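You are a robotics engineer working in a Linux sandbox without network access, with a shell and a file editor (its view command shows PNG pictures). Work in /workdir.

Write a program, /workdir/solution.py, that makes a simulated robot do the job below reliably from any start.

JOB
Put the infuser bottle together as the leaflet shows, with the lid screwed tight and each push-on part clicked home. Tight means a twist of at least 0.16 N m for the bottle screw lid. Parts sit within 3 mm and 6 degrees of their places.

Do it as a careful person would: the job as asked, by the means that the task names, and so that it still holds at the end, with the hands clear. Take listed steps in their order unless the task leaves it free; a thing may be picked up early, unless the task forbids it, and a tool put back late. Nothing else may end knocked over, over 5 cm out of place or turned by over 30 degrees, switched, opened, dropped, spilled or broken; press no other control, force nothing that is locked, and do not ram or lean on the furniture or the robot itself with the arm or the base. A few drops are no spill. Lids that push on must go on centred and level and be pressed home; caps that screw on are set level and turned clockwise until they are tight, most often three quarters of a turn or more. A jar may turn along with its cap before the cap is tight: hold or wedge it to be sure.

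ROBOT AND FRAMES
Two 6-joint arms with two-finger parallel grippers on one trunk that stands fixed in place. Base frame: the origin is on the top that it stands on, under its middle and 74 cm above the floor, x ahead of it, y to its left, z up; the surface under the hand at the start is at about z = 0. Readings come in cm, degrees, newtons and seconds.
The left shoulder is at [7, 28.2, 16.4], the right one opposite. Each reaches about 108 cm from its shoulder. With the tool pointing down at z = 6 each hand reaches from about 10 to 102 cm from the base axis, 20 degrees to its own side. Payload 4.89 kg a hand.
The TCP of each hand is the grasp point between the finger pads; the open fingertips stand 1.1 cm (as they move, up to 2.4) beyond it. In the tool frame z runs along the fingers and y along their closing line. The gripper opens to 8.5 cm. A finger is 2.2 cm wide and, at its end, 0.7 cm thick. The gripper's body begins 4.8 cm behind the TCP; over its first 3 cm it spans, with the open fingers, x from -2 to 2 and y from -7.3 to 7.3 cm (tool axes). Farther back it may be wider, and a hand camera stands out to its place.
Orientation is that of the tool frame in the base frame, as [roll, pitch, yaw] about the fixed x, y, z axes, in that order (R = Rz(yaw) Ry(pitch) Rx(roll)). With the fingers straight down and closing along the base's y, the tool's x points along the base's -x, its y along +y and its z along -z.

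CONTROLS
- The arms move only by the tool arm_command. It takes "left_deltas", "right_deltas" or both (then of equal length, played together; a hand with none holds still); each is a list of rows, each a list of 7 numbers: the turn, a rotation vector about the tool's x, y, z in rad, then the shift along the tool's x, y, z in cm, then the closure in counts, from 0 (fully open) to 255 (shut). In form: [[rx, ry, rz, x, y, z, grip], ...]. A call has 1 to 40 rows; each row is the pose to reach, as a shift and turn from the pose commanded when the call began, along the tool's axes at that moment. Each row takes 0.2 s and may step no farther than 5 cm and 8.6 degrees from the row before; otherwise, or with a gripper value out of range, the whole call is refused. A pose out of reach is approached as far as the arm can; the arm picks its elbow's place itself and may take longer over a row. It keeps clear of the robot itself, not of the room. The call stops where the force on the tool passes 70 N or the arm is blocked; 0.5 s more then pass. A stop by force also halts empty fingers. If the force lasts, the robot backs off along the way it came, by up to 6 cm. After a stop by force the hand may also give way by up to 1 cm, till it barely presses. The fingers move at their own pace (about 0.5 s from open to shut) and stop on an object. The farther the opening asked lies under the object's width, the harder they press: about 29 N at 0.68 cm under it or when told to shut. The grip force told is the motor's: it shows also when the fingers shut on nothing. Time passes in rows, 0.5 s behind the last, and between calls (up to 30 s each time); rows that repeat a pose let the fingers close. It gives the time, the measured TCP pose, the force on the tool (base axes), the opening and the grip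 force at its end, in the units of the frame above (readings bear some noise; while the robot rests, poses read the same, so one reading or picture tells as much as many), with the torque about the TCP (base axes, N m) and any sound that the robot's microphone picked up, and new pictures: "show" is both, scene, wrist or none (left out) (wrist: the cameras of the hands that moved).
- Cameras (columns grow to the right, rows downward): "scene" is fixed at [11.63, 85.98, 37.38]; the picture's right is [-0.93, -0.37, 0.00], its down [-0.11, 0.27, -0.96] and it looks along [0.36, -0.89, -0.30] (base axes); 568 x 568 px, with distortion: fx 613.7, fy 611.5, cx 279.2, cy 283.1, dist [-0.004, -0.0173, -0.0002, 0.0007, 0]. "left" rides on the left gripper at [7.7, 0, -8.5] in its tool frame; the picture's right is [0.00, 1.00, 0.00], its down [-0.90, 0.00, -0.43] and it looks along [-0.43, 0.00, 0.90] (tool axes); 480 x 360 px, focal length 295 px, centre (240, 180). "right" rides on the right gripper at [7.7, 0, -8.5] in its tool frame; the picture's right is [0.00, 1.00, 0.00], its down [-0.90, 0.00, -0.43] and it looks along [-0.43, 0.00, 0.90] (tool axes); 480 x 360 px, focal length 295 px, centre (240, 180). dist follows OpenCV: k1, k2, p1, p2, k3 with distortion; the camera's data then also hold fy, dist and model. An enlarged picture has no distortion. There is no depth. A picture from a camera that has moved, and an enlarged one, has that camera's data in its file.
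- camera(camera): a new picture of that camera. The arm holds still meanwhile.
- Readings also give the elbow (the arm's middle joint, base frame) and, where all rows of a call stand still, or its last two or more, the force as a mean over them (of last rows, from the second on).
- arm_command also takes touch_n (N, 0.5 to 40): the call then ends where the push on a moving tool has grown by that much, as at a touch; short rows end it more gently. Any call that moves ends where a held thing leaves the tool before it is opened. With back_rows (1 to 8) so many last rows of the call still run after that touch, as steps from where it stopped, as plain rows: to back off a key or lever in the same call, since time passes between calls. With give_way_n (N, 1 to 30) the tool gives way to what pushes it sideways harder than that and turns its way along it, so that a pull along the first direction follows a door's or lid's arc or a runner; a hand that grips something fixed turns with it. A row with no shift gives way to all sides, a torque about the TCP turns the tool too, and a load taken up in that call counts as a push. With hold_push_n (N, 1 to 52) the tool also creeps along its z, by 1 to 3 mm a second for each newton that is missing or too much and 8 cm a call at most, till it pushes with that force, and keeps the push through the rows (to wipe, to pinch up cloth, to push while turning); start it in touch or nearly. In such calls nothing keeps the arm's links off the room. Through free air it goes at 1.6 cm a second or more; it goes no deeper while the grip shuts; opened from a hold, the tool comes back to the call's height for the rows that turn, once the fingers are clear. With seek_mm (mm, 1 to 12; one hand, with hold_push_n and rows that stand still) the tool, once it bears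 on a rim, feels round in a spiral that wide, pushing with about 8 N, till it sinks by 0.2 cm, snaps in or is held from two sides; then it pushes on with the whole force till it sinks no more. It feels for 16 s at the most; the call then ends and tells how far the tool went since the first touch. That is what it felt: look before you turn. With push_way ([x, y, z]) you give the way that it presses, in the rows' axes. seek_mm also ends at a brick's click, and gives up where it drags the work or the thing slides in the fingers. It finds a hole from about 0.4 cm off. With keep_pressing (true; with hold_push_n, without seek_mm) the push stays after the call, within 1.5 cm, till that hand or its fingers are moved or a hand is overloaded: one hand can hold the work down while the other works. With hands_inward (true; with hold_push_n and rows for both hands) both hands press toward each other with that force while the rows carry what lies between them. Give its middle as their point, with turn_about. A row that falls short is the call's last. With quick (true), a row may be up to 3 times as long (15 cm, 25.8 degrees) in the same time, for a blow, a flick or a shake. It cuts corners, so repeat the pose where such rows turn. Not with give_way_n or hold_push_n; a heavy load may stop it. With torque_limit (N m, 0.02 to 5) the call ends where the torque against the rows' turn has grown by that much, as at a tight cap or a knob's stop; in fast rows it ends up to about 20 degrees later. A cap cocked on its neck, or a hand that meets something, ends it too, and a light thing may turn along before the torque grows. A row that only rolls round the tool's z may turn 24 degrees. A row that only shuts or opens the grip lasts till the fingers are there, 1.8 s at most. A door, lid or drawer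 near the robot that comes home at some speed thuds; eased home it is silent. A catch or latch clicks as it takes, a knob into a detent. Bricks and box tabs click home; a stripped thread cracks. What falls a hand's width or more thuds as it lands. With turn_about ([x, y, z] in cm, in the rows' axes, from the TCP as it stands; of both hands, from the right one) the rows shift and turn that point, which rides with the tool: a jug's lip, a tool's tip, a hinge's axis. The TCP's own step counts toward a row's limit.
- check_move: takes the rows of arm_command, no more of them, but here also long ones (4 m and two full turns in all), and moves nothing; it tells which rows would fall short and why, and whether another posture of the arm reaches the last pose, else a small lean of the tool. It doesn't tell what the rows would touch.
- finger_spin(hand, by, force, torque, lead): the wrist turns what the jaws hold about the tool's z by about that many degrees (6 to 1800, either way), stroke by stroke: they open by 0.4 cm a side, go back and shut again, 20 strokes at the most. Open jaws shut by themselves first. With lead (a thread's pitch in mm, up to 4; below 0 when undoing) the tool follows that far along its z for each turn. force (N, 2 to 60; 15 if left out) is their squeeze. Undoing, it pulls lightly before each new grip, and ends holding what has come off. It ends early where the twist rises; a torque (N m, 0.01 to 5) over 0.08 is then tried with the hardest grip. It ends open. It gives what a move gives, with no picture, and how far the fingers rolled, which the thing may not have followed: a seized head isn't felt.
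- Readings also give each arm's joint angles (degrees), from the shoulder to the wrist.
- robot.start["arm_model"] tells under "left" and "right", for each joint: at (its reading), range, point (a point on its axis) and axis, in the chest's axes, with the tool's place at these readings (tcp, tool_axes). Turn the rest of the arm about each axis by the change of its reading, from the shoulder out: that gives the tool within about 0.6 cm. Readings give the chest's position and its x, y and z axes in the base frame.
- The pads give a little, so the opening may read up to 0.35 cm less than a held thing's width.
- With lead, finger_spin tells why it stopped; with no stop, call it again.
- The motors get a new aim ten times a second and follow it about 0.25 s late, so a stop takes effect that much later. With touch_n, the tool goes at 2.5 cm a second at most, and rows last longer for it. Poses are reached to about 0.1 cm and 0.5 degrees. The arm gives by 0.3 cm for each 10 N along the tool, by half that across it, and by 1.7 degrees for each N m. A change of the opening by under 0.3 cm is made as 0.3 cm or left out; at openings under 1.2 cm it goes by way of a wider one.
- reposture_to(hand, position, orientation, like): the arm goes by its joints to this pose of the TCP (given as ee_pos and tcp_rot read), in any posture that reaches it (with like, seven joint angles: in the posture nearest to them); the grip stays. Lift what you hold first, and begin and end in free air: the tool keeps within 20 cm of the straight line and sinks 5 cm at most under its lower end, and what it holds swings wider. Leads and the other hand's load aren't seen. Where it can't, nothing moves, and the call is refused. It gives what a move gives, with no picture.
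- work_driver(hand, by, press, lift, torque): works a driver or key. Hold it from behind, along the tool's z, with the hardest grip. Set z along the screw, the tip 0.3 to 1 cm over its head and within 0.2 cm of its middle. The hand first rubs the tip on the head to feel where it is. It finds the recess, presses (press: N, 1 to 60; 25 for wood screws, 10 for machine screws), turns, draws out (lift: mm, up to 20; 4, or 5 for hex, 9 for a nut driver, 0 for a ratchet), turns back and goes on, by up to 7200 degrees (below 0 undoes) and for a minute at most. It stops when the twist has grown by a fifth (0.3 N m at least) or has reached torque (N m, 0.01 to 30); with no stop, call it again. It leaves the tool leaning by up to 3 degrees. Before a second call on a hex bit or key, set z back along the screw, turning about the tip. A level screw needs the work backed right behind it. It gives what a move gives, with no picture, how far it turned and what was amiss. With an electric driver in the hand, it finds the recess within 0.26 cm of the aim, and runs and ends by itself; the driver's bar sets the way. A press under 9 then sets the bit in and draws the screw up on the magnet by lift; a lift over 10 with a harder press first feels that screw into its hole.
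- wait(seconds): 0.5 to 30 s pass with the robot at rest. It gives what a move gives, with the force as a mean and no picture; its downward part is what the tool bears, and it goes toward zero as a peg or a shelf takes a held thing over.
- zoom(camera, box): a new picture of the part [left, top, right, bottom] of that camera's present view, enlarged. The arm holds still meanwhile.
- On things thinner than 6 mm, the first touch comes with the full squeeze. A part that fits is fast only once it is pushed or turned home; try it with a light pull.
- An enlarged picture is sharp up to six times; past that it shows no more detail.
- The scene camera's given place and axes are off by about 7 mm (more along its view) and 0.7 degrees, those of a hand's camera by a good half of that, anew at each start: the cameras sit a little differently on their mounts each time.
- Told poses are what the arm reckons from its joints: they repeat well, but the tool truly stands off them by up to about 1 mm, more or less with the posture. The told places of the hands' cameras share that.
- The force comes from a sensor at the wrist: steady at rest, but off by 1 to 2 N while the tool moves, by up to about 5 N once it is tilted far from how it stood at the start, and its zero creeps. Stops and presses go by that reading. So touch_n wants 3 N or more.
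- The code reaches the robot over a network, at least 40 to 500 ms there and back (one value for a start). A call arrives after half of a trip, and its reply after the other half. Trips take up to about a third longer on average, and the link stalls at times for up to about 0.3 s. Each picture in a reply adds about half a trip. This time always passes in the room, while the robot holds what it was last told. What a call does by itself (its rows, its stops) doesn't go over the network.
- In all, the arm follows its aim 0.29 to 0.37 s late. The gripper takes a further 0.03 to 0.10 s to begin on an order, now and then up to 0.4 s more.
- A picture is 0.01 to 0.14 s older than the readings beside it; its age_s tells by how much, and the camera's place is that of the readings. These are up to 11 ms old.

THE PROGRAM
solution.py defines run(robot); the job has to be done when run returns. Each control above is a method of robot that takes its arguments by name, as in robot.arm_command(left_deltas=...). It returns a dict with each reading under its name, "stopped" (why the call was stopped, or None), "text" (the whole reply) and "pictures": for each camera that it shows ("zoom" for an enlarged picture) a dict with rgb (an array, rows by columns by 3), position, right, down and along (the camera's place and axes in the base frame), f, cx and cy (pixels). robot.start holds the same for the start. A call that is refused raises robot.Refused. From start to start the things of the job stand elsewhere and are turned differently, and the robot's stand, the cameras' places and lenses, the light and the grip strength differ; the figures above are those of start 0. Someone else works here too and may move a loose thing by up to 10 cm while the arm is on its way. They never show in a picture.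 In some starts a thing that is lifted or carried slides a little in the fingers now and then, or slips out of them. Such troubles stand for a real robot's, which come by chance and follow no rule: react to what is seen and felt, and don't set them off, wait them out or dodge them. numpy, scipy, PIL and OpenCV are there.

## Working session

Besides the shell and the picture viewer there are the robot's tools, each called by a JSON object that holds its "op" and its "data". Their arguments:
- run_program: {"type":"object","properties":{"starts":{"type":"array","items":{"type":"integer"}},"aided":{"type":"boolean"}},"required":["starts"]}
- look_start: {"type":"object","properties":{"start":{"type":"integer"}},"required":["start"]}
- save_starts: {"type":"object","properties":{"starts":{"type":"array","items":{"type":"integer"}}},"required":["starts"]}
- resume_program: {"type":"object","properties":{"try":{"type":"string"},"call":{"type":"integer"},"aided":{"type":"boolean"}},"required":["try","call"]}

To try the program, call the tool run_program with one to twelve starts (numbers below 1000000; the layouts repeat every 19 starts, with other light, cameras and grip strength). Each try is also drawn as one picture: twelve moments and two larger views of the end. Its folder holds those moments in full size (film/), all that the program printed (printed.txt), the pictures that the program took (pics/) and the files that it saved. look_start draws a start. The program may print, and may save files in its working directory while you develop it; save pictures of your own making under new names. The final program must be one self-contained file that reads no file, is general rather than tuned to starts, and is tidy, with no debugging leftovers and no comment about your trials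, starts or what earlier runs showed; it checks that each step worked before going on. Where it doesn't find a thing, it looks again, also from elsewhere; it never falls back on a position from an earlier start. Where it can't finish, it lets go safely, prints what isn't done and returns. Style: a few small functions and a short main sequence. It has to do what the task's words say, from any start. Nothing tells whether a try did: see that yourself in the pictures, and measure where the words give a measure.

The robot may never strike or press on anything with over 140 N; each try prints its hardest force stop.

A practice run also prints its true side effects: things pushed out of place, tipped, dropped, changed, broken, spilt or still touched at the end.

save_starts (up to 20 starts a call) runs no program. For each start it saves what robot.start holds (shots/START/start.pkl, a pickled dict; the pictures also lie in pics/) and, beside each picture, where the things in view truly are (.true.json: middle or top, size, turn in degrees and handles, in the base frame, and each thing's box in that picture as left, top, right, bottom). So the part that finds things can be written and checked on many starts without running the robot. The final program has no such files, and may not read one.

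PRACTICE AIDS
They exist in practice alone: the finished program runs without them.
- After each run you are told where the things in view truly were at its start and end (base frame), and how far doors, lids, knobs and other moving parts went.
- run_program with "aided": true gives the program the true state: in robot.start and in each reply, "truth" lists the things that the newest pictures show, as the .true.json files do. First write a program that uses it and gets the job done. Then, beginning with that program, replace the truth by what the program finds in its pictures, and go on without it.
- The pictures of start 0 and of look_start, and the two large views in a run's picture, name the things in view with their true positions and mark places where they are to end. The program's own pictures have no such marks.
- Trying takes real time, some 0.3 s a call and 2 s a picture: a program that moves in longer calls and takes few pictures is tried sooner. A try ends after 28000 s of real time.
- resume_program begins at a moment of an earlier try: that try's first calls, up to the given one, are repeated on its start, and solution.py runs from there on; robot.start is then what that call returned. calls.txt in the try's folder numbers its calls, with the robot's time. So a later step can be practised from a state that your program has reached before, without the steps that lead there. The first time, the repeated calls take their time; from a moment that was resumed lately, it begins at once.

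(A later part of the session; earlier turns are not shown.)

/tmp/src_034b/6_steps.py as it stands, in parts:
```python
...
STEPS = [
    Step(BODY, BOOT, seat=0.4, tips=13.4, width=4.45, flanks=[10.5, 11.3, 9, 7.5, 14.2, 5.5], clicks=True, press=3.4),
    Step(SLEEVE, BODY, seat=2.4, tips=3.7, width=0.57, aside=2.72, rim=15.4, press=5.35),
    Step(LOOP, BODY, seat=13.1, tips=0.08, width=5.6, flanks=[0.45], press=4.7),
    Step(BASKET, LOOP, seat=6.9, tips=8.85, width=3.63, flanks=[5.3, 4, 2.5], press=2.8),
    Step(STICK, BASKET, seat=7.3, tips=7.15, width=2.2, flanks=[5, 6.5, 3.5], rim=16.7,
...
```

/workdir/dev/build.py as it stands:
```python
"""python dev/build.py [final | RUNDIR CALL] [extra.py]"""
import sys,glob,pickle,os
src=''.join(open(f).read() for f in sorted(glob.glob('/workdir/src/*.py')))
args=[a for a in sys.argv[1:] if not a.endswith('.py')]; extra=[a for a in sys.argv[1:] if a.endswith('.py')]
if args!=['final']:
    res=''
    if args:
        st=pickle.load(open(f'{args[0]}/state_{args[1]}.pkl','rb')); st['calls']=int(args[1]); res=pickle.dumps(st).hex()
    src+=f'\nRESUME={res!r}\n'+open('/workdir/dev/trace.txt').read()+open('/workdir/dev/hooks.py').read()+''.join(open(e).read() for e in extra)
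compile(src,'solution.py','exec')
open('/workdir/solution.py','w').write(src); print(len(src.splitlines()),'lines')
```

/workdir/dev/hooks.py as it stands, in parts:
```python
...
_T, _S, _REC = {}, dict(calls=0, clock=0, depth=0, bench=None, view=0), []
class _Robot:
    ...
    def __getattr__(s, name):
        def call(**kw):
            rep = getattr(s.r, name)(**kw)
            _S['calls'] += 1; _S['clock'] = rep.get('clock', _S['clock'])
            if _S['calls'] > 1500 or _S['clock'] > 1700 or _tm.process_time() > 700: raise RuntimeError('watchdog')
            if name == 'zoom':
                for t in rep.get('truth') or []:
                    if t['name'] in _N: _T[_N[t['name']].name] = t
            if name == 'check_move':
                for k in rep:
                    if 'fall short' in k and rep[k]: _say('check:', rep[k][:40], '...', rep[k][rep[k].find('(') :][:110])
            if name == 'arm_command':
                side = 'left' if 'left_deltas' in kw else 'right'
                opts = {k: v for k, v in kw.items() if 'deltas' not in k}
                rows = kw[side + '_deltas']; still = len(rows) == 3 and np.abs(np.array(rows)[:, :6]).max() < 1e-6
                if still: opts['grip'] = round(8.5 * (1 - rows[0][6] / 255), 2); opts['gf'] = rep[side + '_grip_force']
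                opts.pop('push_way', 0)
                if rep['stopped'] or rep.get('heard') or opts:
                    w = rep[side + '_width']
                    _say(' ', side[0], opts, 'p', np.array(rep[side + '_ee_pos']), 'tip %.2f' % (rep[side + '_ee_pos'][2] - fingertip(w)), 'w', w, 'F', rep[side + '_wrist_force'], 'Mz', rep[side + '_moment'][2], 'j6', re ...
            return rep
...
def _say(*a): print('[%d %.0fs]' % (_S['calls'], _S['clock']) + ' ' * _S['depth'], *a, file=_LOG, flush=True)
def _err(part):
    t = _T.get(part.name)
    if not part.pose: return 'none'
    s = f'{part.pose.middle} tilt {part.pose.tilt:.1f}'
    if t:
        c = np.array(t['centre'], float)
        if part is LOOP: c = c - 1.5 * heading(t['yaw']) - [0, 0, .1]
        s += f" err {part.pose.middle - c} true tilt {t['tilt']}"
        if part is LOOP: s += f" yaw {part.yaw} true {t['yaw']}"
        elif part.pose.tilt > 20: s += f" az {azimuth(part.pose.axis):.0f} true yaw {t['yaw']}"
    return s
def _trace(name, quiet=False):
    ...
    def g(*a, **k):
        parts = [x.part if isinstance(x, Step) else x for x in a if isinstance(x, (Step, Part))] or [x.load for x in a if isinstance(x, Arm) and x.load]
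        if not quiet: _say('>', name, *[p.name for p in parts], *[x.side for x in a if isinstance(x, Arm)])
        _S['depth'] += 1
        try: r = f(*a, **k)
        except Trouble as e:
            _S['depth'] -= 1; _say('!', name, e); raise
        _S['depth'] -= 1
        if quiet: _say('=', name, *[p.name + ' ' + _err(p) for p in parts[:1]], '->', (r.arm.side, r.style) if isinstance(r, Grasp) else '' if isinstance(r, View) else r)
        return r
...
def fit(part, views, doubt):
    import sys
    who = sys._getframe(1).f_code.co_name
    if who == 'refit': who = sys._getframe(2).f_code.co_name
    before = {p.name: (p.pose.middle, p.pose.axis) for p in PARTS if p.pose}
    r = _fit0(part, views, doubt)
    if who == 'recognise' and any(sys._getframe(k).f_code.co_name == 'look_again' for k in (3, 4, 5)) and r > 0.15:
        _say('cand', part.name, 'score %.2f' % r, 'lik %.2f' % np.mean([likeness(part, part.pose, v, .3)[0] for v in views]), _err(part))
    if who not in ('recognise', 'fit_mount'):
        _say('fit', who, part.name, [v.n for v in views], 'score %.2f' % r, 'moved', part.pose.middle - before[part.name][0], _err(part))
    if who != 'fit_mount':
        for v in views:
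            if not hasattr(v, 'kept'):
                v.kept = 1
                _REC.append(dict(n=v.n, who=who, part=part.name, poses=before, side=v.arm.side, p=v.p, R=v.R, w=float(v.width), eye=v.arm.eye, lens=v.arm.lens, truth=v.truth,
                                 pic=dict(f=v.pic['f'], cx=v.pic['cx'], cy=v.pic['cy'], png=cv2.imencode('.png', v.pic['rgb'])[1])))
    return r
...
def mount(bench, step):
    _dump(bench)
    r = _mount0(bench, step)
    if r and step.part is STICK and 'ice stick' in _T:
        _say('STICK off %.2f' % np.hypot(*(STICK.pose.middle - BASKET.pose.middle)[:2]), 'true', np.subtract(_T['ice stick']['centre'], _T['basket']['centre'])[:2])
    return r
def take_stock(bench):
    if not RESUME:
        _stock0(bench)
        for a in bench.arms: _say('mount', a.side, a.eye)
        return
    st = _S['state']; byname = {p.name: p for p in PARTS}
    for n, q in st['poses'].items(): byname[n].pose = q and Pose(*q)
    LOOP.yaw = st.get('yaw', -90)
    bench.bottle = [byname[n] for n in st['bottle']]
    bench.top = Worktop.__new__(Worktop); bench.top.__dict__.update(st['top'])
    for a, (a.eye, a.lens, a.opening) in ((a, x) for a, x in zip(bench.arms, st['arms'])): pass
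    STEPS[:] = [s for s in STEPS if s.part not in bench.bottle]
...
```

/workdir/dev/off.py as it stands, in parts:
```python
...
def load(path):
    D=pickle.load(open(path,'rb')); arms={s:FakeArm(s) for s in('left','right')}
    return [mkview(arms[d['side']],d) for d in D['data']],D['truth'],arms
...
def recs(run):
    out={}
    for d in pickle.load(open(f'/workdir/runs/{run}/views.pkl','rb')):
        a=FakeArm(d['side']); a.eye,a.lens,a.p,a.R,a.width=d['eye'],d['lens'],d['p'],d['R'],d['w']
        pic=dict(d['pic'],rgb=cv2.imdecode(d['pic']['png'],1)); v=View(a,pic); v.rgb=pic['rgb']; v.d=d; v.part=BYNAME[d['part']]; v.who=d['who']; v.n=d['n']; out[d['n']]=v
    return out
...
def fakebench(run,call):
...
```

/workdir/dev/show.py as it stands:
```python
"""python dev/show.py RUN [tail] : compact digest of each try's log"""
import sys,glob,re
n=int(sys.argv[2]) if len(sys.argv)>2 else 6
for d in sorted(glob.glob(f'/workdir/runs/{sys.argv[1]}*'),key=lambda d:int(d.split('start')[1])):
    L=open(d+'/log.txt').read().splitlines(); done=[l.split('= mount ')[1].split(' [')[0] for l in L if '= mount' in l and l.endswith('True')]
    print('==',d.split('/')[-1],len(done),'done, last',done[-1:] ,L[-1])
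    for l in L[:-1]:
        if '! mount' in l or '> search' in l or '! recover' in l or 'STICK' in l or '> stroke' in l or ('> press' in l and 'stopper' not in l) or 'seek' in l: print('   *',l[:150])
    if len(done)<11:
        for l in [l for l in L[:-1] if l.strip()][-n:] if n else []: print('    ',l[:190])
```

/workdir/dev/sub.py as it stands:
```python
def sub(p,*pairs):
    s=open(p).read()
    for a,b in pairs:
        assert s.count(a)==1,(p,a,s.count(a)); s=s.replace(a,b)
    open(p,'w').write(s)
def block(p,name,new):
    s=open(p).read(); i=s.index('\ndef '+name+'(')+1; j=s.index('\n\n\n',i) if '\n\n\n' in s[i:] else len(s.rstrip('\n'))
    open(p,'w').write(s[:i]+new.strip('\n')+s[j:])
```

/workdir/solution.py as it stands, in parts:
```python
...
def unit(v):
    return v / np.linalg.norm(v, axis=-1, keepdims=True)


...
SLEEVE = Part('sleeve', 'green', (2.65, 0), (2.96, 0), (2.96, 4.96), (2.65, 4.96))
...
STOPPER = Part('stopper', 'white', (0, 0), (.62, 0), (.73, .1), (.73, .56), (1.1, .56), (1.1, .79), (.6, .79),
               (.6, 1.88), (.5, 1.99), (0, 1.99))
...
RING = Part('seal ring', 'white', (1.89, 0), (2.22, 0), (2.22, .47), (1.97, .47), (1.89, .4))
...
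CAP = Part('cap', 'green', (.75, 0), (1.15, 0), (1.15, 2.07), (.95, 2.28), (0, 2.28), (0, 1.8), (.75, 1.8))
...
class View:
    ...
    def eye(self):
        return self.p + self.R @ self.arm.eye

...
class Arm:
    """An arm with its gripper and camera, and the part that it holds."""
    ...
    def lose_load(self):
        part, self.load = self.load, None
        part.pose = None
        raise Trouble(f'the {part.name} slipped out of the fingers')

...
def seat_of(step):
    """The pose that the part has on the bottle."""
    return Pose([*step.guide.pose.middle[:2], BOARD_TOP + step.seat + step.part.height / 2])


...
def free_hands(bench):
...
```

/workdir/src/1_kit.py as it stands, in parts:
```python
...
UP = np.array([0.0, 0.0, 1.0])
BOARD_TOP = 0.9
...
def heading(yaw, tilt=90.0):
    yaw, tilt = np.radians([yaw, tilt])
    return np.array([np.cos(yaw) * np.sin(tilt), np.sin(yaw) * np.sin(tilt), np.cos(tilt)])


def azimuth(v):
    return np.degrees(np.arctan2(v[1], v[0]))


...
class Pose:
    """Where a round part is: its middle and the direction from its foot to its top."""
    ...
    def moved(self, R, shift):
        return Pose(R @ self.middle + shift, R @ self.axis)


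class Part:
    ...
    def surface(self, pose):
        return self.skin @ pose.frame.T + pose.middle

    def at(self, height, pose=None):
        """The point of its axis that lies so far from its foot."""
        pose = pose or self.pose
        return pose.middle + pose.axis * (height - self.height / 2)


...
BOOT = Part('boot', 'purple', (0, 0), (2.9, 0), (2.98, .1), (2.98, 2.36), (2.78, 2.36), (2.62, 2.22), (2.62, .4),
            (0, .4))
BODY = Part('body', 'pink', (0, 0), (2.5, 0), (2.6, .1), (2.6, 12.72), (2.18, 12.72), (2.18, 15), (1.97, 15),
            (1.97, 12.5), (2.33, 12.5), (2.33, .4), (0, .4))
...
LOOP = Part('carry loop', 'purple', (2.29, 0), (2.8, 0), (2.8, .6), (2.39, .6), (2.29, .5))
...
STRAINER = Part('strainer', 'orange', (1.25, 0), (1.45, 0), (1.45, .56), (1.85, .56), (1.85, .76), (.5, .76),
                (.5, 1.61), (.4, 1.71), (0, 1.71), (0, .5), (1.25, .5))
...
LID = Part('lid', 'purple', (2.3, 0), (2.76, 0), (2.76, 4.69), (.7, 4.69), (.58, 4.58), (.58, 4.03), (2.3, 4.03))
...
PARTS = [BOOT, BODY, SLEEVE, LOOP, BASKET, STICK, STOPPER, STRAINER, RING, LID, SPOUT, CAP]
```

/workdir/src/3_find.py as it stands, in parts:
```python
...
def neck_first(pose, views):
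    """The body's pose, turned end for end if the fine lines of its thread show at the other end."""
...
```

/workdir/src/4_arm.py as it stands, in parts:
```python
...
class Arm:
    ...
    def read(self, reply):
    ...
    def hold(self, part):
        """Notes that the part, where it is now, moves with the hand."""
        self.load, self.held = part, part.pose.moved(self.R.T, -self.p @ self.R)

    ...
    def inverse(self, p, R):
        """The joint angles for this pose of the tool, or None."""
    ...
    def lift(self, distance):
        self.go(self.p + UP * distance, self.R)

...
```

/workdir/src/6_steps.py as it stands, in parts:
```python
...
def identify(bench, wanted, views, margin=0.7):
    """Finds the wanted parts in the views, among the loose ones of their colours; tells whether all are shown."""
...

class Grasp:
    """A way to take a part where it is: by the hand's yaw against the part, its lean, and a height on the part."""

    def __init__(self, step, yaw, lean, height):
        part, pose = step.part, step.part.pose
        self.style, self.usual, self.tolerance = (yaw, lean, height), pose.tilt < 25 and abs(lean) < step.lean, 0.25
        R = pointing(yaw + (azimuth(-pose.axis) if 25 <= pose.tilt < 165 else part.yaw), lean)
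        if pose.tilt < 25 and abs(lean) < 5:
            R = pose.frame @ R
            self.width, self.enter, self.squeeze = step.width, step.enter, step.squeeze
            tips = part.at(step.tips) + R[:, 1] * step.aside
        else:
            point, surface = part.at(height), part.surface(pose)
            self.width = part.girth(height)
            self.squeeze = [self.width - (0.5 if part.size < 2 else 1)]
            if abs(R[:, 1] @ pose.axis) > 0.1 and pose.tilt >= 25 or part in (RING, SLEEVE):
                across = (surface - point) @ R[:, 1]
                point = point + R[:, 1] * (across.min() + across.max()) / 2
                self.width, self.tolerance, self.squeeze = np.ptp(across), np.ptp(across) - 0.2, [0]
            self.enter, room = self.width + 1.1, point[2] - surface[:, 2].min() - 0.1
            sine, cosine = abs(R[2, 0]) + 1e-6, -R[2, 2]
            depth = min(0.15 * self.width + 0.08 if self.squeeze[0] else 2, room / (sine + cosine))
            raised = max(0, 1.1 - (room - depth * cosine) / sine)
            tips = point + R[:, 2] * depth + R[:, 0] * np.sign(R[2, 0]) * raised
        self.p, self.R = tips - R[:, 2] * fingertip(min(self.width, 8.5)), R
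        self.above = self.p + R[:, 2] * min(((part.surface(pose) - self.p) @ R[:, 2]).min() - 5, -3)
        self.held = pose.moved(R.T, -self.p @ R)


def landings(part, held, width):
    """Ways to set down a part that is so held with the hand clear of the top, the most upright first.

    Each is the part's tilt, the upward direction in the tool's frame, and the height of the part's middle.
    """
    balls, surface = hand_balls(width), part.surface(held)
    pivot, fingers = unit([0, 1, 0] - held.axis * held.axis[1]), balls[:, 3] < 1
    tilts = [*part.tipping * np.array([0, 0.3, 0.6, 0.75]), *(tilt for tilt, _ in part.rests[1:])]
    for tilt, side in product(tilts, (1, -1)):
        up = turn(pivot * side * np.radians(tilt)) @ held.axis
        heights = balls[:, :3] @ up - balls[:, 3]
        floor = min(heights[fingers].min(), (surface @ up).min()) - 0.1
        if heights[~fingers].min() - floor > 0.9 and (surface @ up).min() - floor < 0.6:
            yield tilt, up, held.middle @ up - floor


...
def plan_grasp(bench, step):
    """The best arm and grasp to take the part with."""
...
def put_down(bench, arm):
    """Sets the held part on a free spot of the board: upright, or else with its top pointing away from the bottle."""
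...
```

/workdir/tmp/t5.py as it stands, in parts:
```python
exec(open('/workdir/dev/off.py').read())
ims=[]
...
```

```bash
cd /workdir && python - <<'E'
import sys; sys.path.insert(0,'/workdir/dev')
from sub import *
sub('/workdir/src/6_steps.py',("        if heights[~fingers].min() - floor > 0.9 and (surface @ up).min() - floor < 0.6:","        if up[2] < -0.1 and heights[~fingers].min() - floor > 0.9 and (surface @ up).min() - floor < 0.6:"))
E
cat > dev/ev_wide.py <<'E'
exec(open('/workdir/dev/off.py').read())
import os
for run in sys.argv[1:]:
    V=recs(run); st=pickle.load(open(sorted(glob.glob(f'/workdir/runs/{run}/state_*.pkl'),key=lambda f:int(f.split('_')[-1][:-4]))[0],'rb'))
    b=fakebench(run,min(int(f.split('_')[-1][:-4]) for f in glob.glob(f'/workdir/runs/{run}/state_*.pkl')))
    views=[V[n] for n in range(8) if n in V]
    for v in views: v.arm.eye,v.arm.lens=st['arms'][v.arm.side=='right'][:2]
    T={}
    for v in views: T.update(v.d['truth'])
    for p in PARTS[1:]: p.pose=None
    t=time.time(); identify(b,PARTS[1:],views); out=[]
    for p in PARTS[1:]:
        if p.name not in T: out.append(f'{p.name}: no truth {p.pose and p.pose.middle}'); continue
        c=np.array(T[p.name]['centre'],float)
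        if p is LOOP: c=c-1.5*heading(T[p.name]['yaw'])
        if not p.pose: out.append(f'{p.name}: MISSING {c}')
        elif np.linalg.norm(p.pose.middle-c)>0.5 or abs(p.pose.tilt-T[p.name]['tilt'])>10: out.append(f"{p.name}: err {p.pose.middle-c} tilt {p.pose.tilt:.0f} true {T[p.name]['tilt']}")
    print(run,'%.0fs'%(time.time()-t),'body az %.0f'%azimuth(BODY.pose.axis),out,flush=True)
E
(python dev/ev_wide.py 034_start{6,1,2,10,18,22} > /tmp/o1 2>&1 &) ; python dev/ev_wide.py 034_start{26,28,32,34,35,36} 030_start0 > /tmp/o2 2>&1; sleep 5; cat /tmp/o1 /tmp/o2
```

```text
034_start6 74s body az -151 ['body: err [ 0.37 -0.55  0.03] tilt 87 true 90', 'stopper: err [-0.04  0.12  0.1 ] tilt 1 true 115']
034_start1 62s body az -121 []
034_start2 54s body az 134 []
034_start10 78s body az 50 []
034_start18 67s body az 89 []
034_start22 57s body az -0 []
034_start26 59s body az -145 []
034_start28 72s body az -118 ['basket: err [-0.17  0.26 -0.9 ] tilt 0 true 0']
034_start32 59s body az 121 []
034_start34 74s body az 174 []
034_start35 70s body az 10 []
034_start36 60s body az -48 []
Traceback (most recent call last):
  File "/workdir/dev/ev_wide.py", line 11, in <module>
    t=time.time(); identify(b,PARTS[1:],views); out=[]
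                   ~~~~~~~~^^^^^^^^^^^^^^^^^^^
  File "src", line 837, in identify
  File "src", line 810, in places
  File "src", line 428, in sightings
  File "src", line 411, in guesses
  File "src", line 502, in could_hold
AttributeError: 'Worktop' object has no attribute 'leaflet'
```

```bash
cd /workdir && cat > dev/drop.py <<'E'


# ---- practice only: let parts go in mid-carry, to exercise the recovery
_D = dict(armed=None, done=set(), rng=None)
_follow0, _carry0, _complete0 = Arm.follow, carry_over, complete
def _follow(arm, poses, **options):
    if _D['armed'] and arm.load is _D['armed'] and len(poses) >= 4 and not options:
        _D['armed'] = None
        k = max(1, int(len(poses[:40]) * _D['rng'].uniform(0.25, 1.0)) - 1)
        rows = arm.rows(poses[:k + 2])
        for row in list(rows.values())[0][k - 1:]: row[6] = int(255 * (1 - min(arm.width + 1.2, 8.5) / 8.5)) if arm.load is not RING else 230
        arm.read(arm.robot.arm_command(**rows))
        _say('DROP', arm.load.name, 'at', arm.p, 'row', k, 'of', len(poses))
        arm.opening = float(arm.width)
        arm.lose_load()
    return _follow0(arm, poses, **options)
Arm.follow = _follow
def carry_over(bench, arm, step):
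    if _D['rng'] is None:
        _D['rng'] = np.random.default_rng(int(abs(arm.eye[0]) * 1e6))
        _D['parts'] = [PARTS[2:][i] for i in _D['rng'].choice(10, DROPS, replace=False, p=unit(np.array(WEIGHTS, float)) / unit(np.array(WEIGHTS, float)).sum())]
        _say('WILL DROP', [p.name for p in _D['parts']])
    if step.part in _D['parts'] and step.part not in _D['done']:
        _D['done'].add(step.part); _D['armed'] = step.part
    return _carry0(bench, arm, step)
def complete(bench, step):
    c0 = _S['calls']
    try:
        _complete0(bench, step)
        if step.part in _D['done']: _say('RESULT ok', step.part.name, _S['calls'] - c0, 'calls')
    except Trouble as e:
        _say('RESULT FAIL', step.part.name, _S['calls'] - c0, 'calls', e)
        if step.part not in (SLEEVE, STOPPER, RING, CAP): raise
        free_hands(bench); step.part.colour += '_'; bench.bottle.append(step.part); step.part.pose = seat_of(step)
DROPS, WEIGHTS = 5, [1, 1, .6, .8, 1.2, 1.2, 1.2, 1, 1, 1]
E
python - <<'E'
import sys; sys.path.insert(0,'/workdir/dev')
from sub import *
sub('/workdir/dev/hooks.py',("_S['calls'] > 1500 or _S['clock'] > 1700 or _tm.process_time() > 700","_S['calls'] > 1500 or _S['clock'] > 3000 or _tm.process_time() > 1200"),
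("[x.part if isinstance(x, Step) else x for x in a if isinstance(x, (Step, Part))] or","[x.part if isinstance(x, Step) else x for x in (*a, *[y[0] for y in a if isinstance(y, list) and len(y) == 1]) if isinstance(x, (Step, Part))] or"),
("(r.arm.side, r.style) if isinstance(r, Grasp) else","(r[0].side, r[1].style, 'w %.2f' % r[1].width) if isinstance(r, tuple) else"),
("        if quiet: _say('=', name,","""        if name == 'identify' and len(a[1]) > 1:
            for p in a[1]:
                if p.name in _T and not (p.pose and p.pose.tilt < 5 and _T[p.name]['tilt'] < 5 and np.linalg.norm(p.pose.middle - _T[p.name]['centre']) < .4 + 1.6 * (p is LOOP)): _say('= seen', p.name, _err(p), 'true', _T[p.name]['centre'])
        elif quiet: _say('=', name,"""),
("who == 'recognise' and any(sys._getframe(k).f_code.co_name == 'look_again' for k in (3, 4, 5)) and r > 0.15","who == 'sightings' and any(f.name == 'look_again' for f in _tb.extract_stack()) and r > 0.25"),
("('recognise', 'fit_mount')","('sightings', 'fit_mount')"),
("_T['basket']['centre']","_T['basket']['centre']"),
("    if not part.pose: return 'none'","    if not part.pose: return 'none' + (f\" true {t['centre']} tilt {t['tilt']}\" if t else '')"),
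("""    for n, q in st['poses'].items(): byname[n].pose""","""    for n, q in st['poses'].items(): byname[n].pose"""))
sub('/workdir/dev/show.py',("or 'seek' in l:","or 'seek' in l or 'DROP' in l or 'RESULT' in l or 'blocked' in l:"),("or '> search' in l ",""))
E
sed -i "s/step.part.colour += '_'; //" dev/drop.py; python dev/build.py dev/drop.py && python -c "
import ast;ast.parse(open('/workdir/solution.py').read())" && (python -m pyflakes solution.py 2>&1 | head -20); grep -n "grasp.arm\|recognise\|\.rests(" src/*.py
```

```text
1596 lines
python3.13: No module named pyflakes
```

```bash
cd /workdir && cat > dev/lint.py <<'E'
import ast,builtins,sys,glob,symtable
src=''.join(open(f).read() for f in sorted(glob.glob('/workdir/src/*.py')))
top=symtable.symtable(src,'s','exec'); G={s.get_name() for s in top.get_symbols() if s.is_assigned() or s.is_imported() or s.is_namespace()}; used=set()
def walk(t):
    for s in t.get_symbols():
        n=s.get_name()
        if s.is_referenced() and (s.is_global() or t is top):
            used.add(n)
            if n not in G and not hasattr(builtins,n): print('undefined',n,'in',t.get_name())
        if t.get_type()=='function' and s.is_local() and not s.is_referenced() and not n.startswith(('_','.')) and not any(n in [x.get_name() for x in c.get_symbols()] for c in t.get_children()): print('unused local',n,'in',t.get_name())
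    for c in t.get_children(): walk(c)
walk(top); print('unused globals',G-used-{'run'})
T=ast.parse(src); attrs={n.attr for n in ast.walk(T) if isinstance(n,ast.Attribute) and isinstance(n.ctx,ast.Load)}
print('unused attrs',({n.attr for n in ast.walk(T) if isinstance(n,ast.Attribute) and isinstance(n.ctx,ast.Store)}|{f.name for c in T.body if isinstance(c,ast.ClassDef) for f in c.body if isinstance(f,ast.FunctionDef)})-attrs-{'__init__'})
for i,l in enumerate(src.splitlines(),1):
    if len(l)>120: print('long',i,len(l),l.strip()[:60])
print(len(src.splitlines()),'lines')
E
python dev/lint.py; cat > /tmp/a.py <<'E'
exec(open('/workdir/dev/off.py').read())
b=fakebench('034_start6',404)
def follow(arm,poses,**o):
    arm.p,arm.R=poses[-1]; arm.joints=arm.inverse(arm.p,arm.R); arm.stopped=None
    if not arm.load: arm.width=arm.opening
    else: arm.load.pose=arm.held.moved(arm.R,arm.p)
Arm.follow=follow
check_load=lambda arm:None
step=STEPS[6]; part=STRAINER
LID.pose=Pose([*(BOOT.pose.middle[:2]+[9.5,5.1]),3.25])
for az in (83,0,200):
    part.pose=Pose([*(BOOT.pose.middle[:2]+[3.5,3.3]),1.83],heading(az,147))
    for k in range(3):
        t=time.time(); arm,g=plan_grasp(b,step); print(arm.side,g.style,g.width,g.squeeze,g.p,'%.1f'%(time.time()-t))
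        if g.usual: break
        follow(arm,[(g.p,g.R)]); arm.width=g.width; arm.opening=0; arm.loose=g.enter; arm.hold(part); arm.lift(4); t=time.time(); put_down(b,arm); print('  down',part.pose.middle,part.pose.tilt,azimuth(part.pose.axis),'%.1f'%(time.time()-t))
        if part.pose.tilt<60: part.pose=Pose([*part.pose.middle[:2],1.75])
E
python /tmp/a.py
```

```text
unused local outward in handle_direction
unused local shape in handle_direction
unused local points in coverage
unused local colour in coverage
unused local touch in clearance
unused local retreat in route
unused local height in route
unused local views in calibrate
unused local views in places
unused local bench in identify
unused local margin in identify
unused local colour in identify
unused local low in grasp_kinds
unused local high in grasp_kinds
unused local bench in press
unused local axis in twist
unused globals set()
unused attrs set()
1433 lines
left (300, 35, np.float64(0.855)) 3.3565612538668668 [0] [32.5   7.63  3.55] 2.5
  down [31.75 22.    1.8 ] 146.76828888691364 55.476405116490405 0.2
left (180, -54, 0.66) 3.68 [np.float64(2.68)] [32.35 22.88  3.21] 0.3
  down [31.75 22.    2.05] 48.436106893009466 35.47640512527123 0.2
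left (15, 0, 0.66) 0.99 [0] [31.75 22.    4.39] 0.5
left (30, 25, np.float64(0.855)) 3.6142899984392463 [0] [32.14  7.67  3.56] 2.5
  down [31.75 22.    1.58] 146.76828892232965 81.74924633634743 0.2
left (180, -54, 0.66) 3.68 [np.float64(2.68)] [31.9  23.05  2.99] 0.3
  down [31.75 22.    2.05] 48.43610689300947 41.7492463385708 0.3
right (75, 0, 0.66) 0.99 [0] [31.75 22.    4.39] 0.5
left (180, 25, 0.66) 3.68 [np.float64(2.68)] [32.61  7.73  3.56] 0.6
  down [31.75 22.    1.36] 146.76828893202065 40.00000011729684 0.2
right (180, 0, 0.66) 3.68 [np.float64(2.68)] [31.67 21.93  3.2 ] 0.7
  down [31.75 22.    1.33] 146.76828893202065 80.00000011729685 0.2
right (180, 0, 0.66) 3.68 [np.float64(2.68)] [31.73 21.89  3.18] 0.6
  down [31.75 22.    1.33] 146.76828893202065 80.00000011729684 0.2
```

```bash
cd /workdir && python - <<'E'
import sys; sys.path.insert(0,'/workdir/dev')
from sub import *
sub('/workdir/src/6_steps.py',("        part, pose = step.part, step.part.pose\n        self.style","        part, pose = step.part, unsunk(step.part)\n        self.style"),
("tips = part.at(step.tips) + R","tips = part.at(step.tips, pose) + R"),("point, surface = part.at(height), part","point, surface = part.at(height, pose), part"),
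("class Grasp:",'''def unsunk(part):
    """The part's pose, raised if it was seen a little within the board or the top."""
    lowest = part.surface(part.pose)[:, 2].min()
    return part.pose.moved(np.eye(3), UP * max(0, BOARD_TOP * (lowest > BOARD_TOP / 2) - lowest))


class Grasp:'''))
sub('/workdir/dev/lint.py',("        if t.get_type()=='function' and","        if 0 and"))
E
python /tmp/a.py | tail -6; python dev/lint.py; python dev/build.py dev/drop.py
```

```text
left (180, 25, 0.66) 3.68 [np.float64(2.68)] [32.61  7.73  3.56] 0.7
  down [31.75 22.    1.35] 146.76828893202065 40.00000011729684 0.3
right (180, 0, 0.66) 3.68 [np.float64(2.68)] [31.67 21.93  3.2 ] 1.1
  down [31.75 22.    1.33] 146.76828893202065 80.00000011729685 0.2
right (180, 0, 0.66) 3.68 [np.float64(2.68)] [31.73 21.89  3.18] 0.8
  down [31.75 22.    1.33] 146.76828893202065 80.00000011729684 0.2
unused globals set()
unused attrs set()
1439 lines
1602 lines
```

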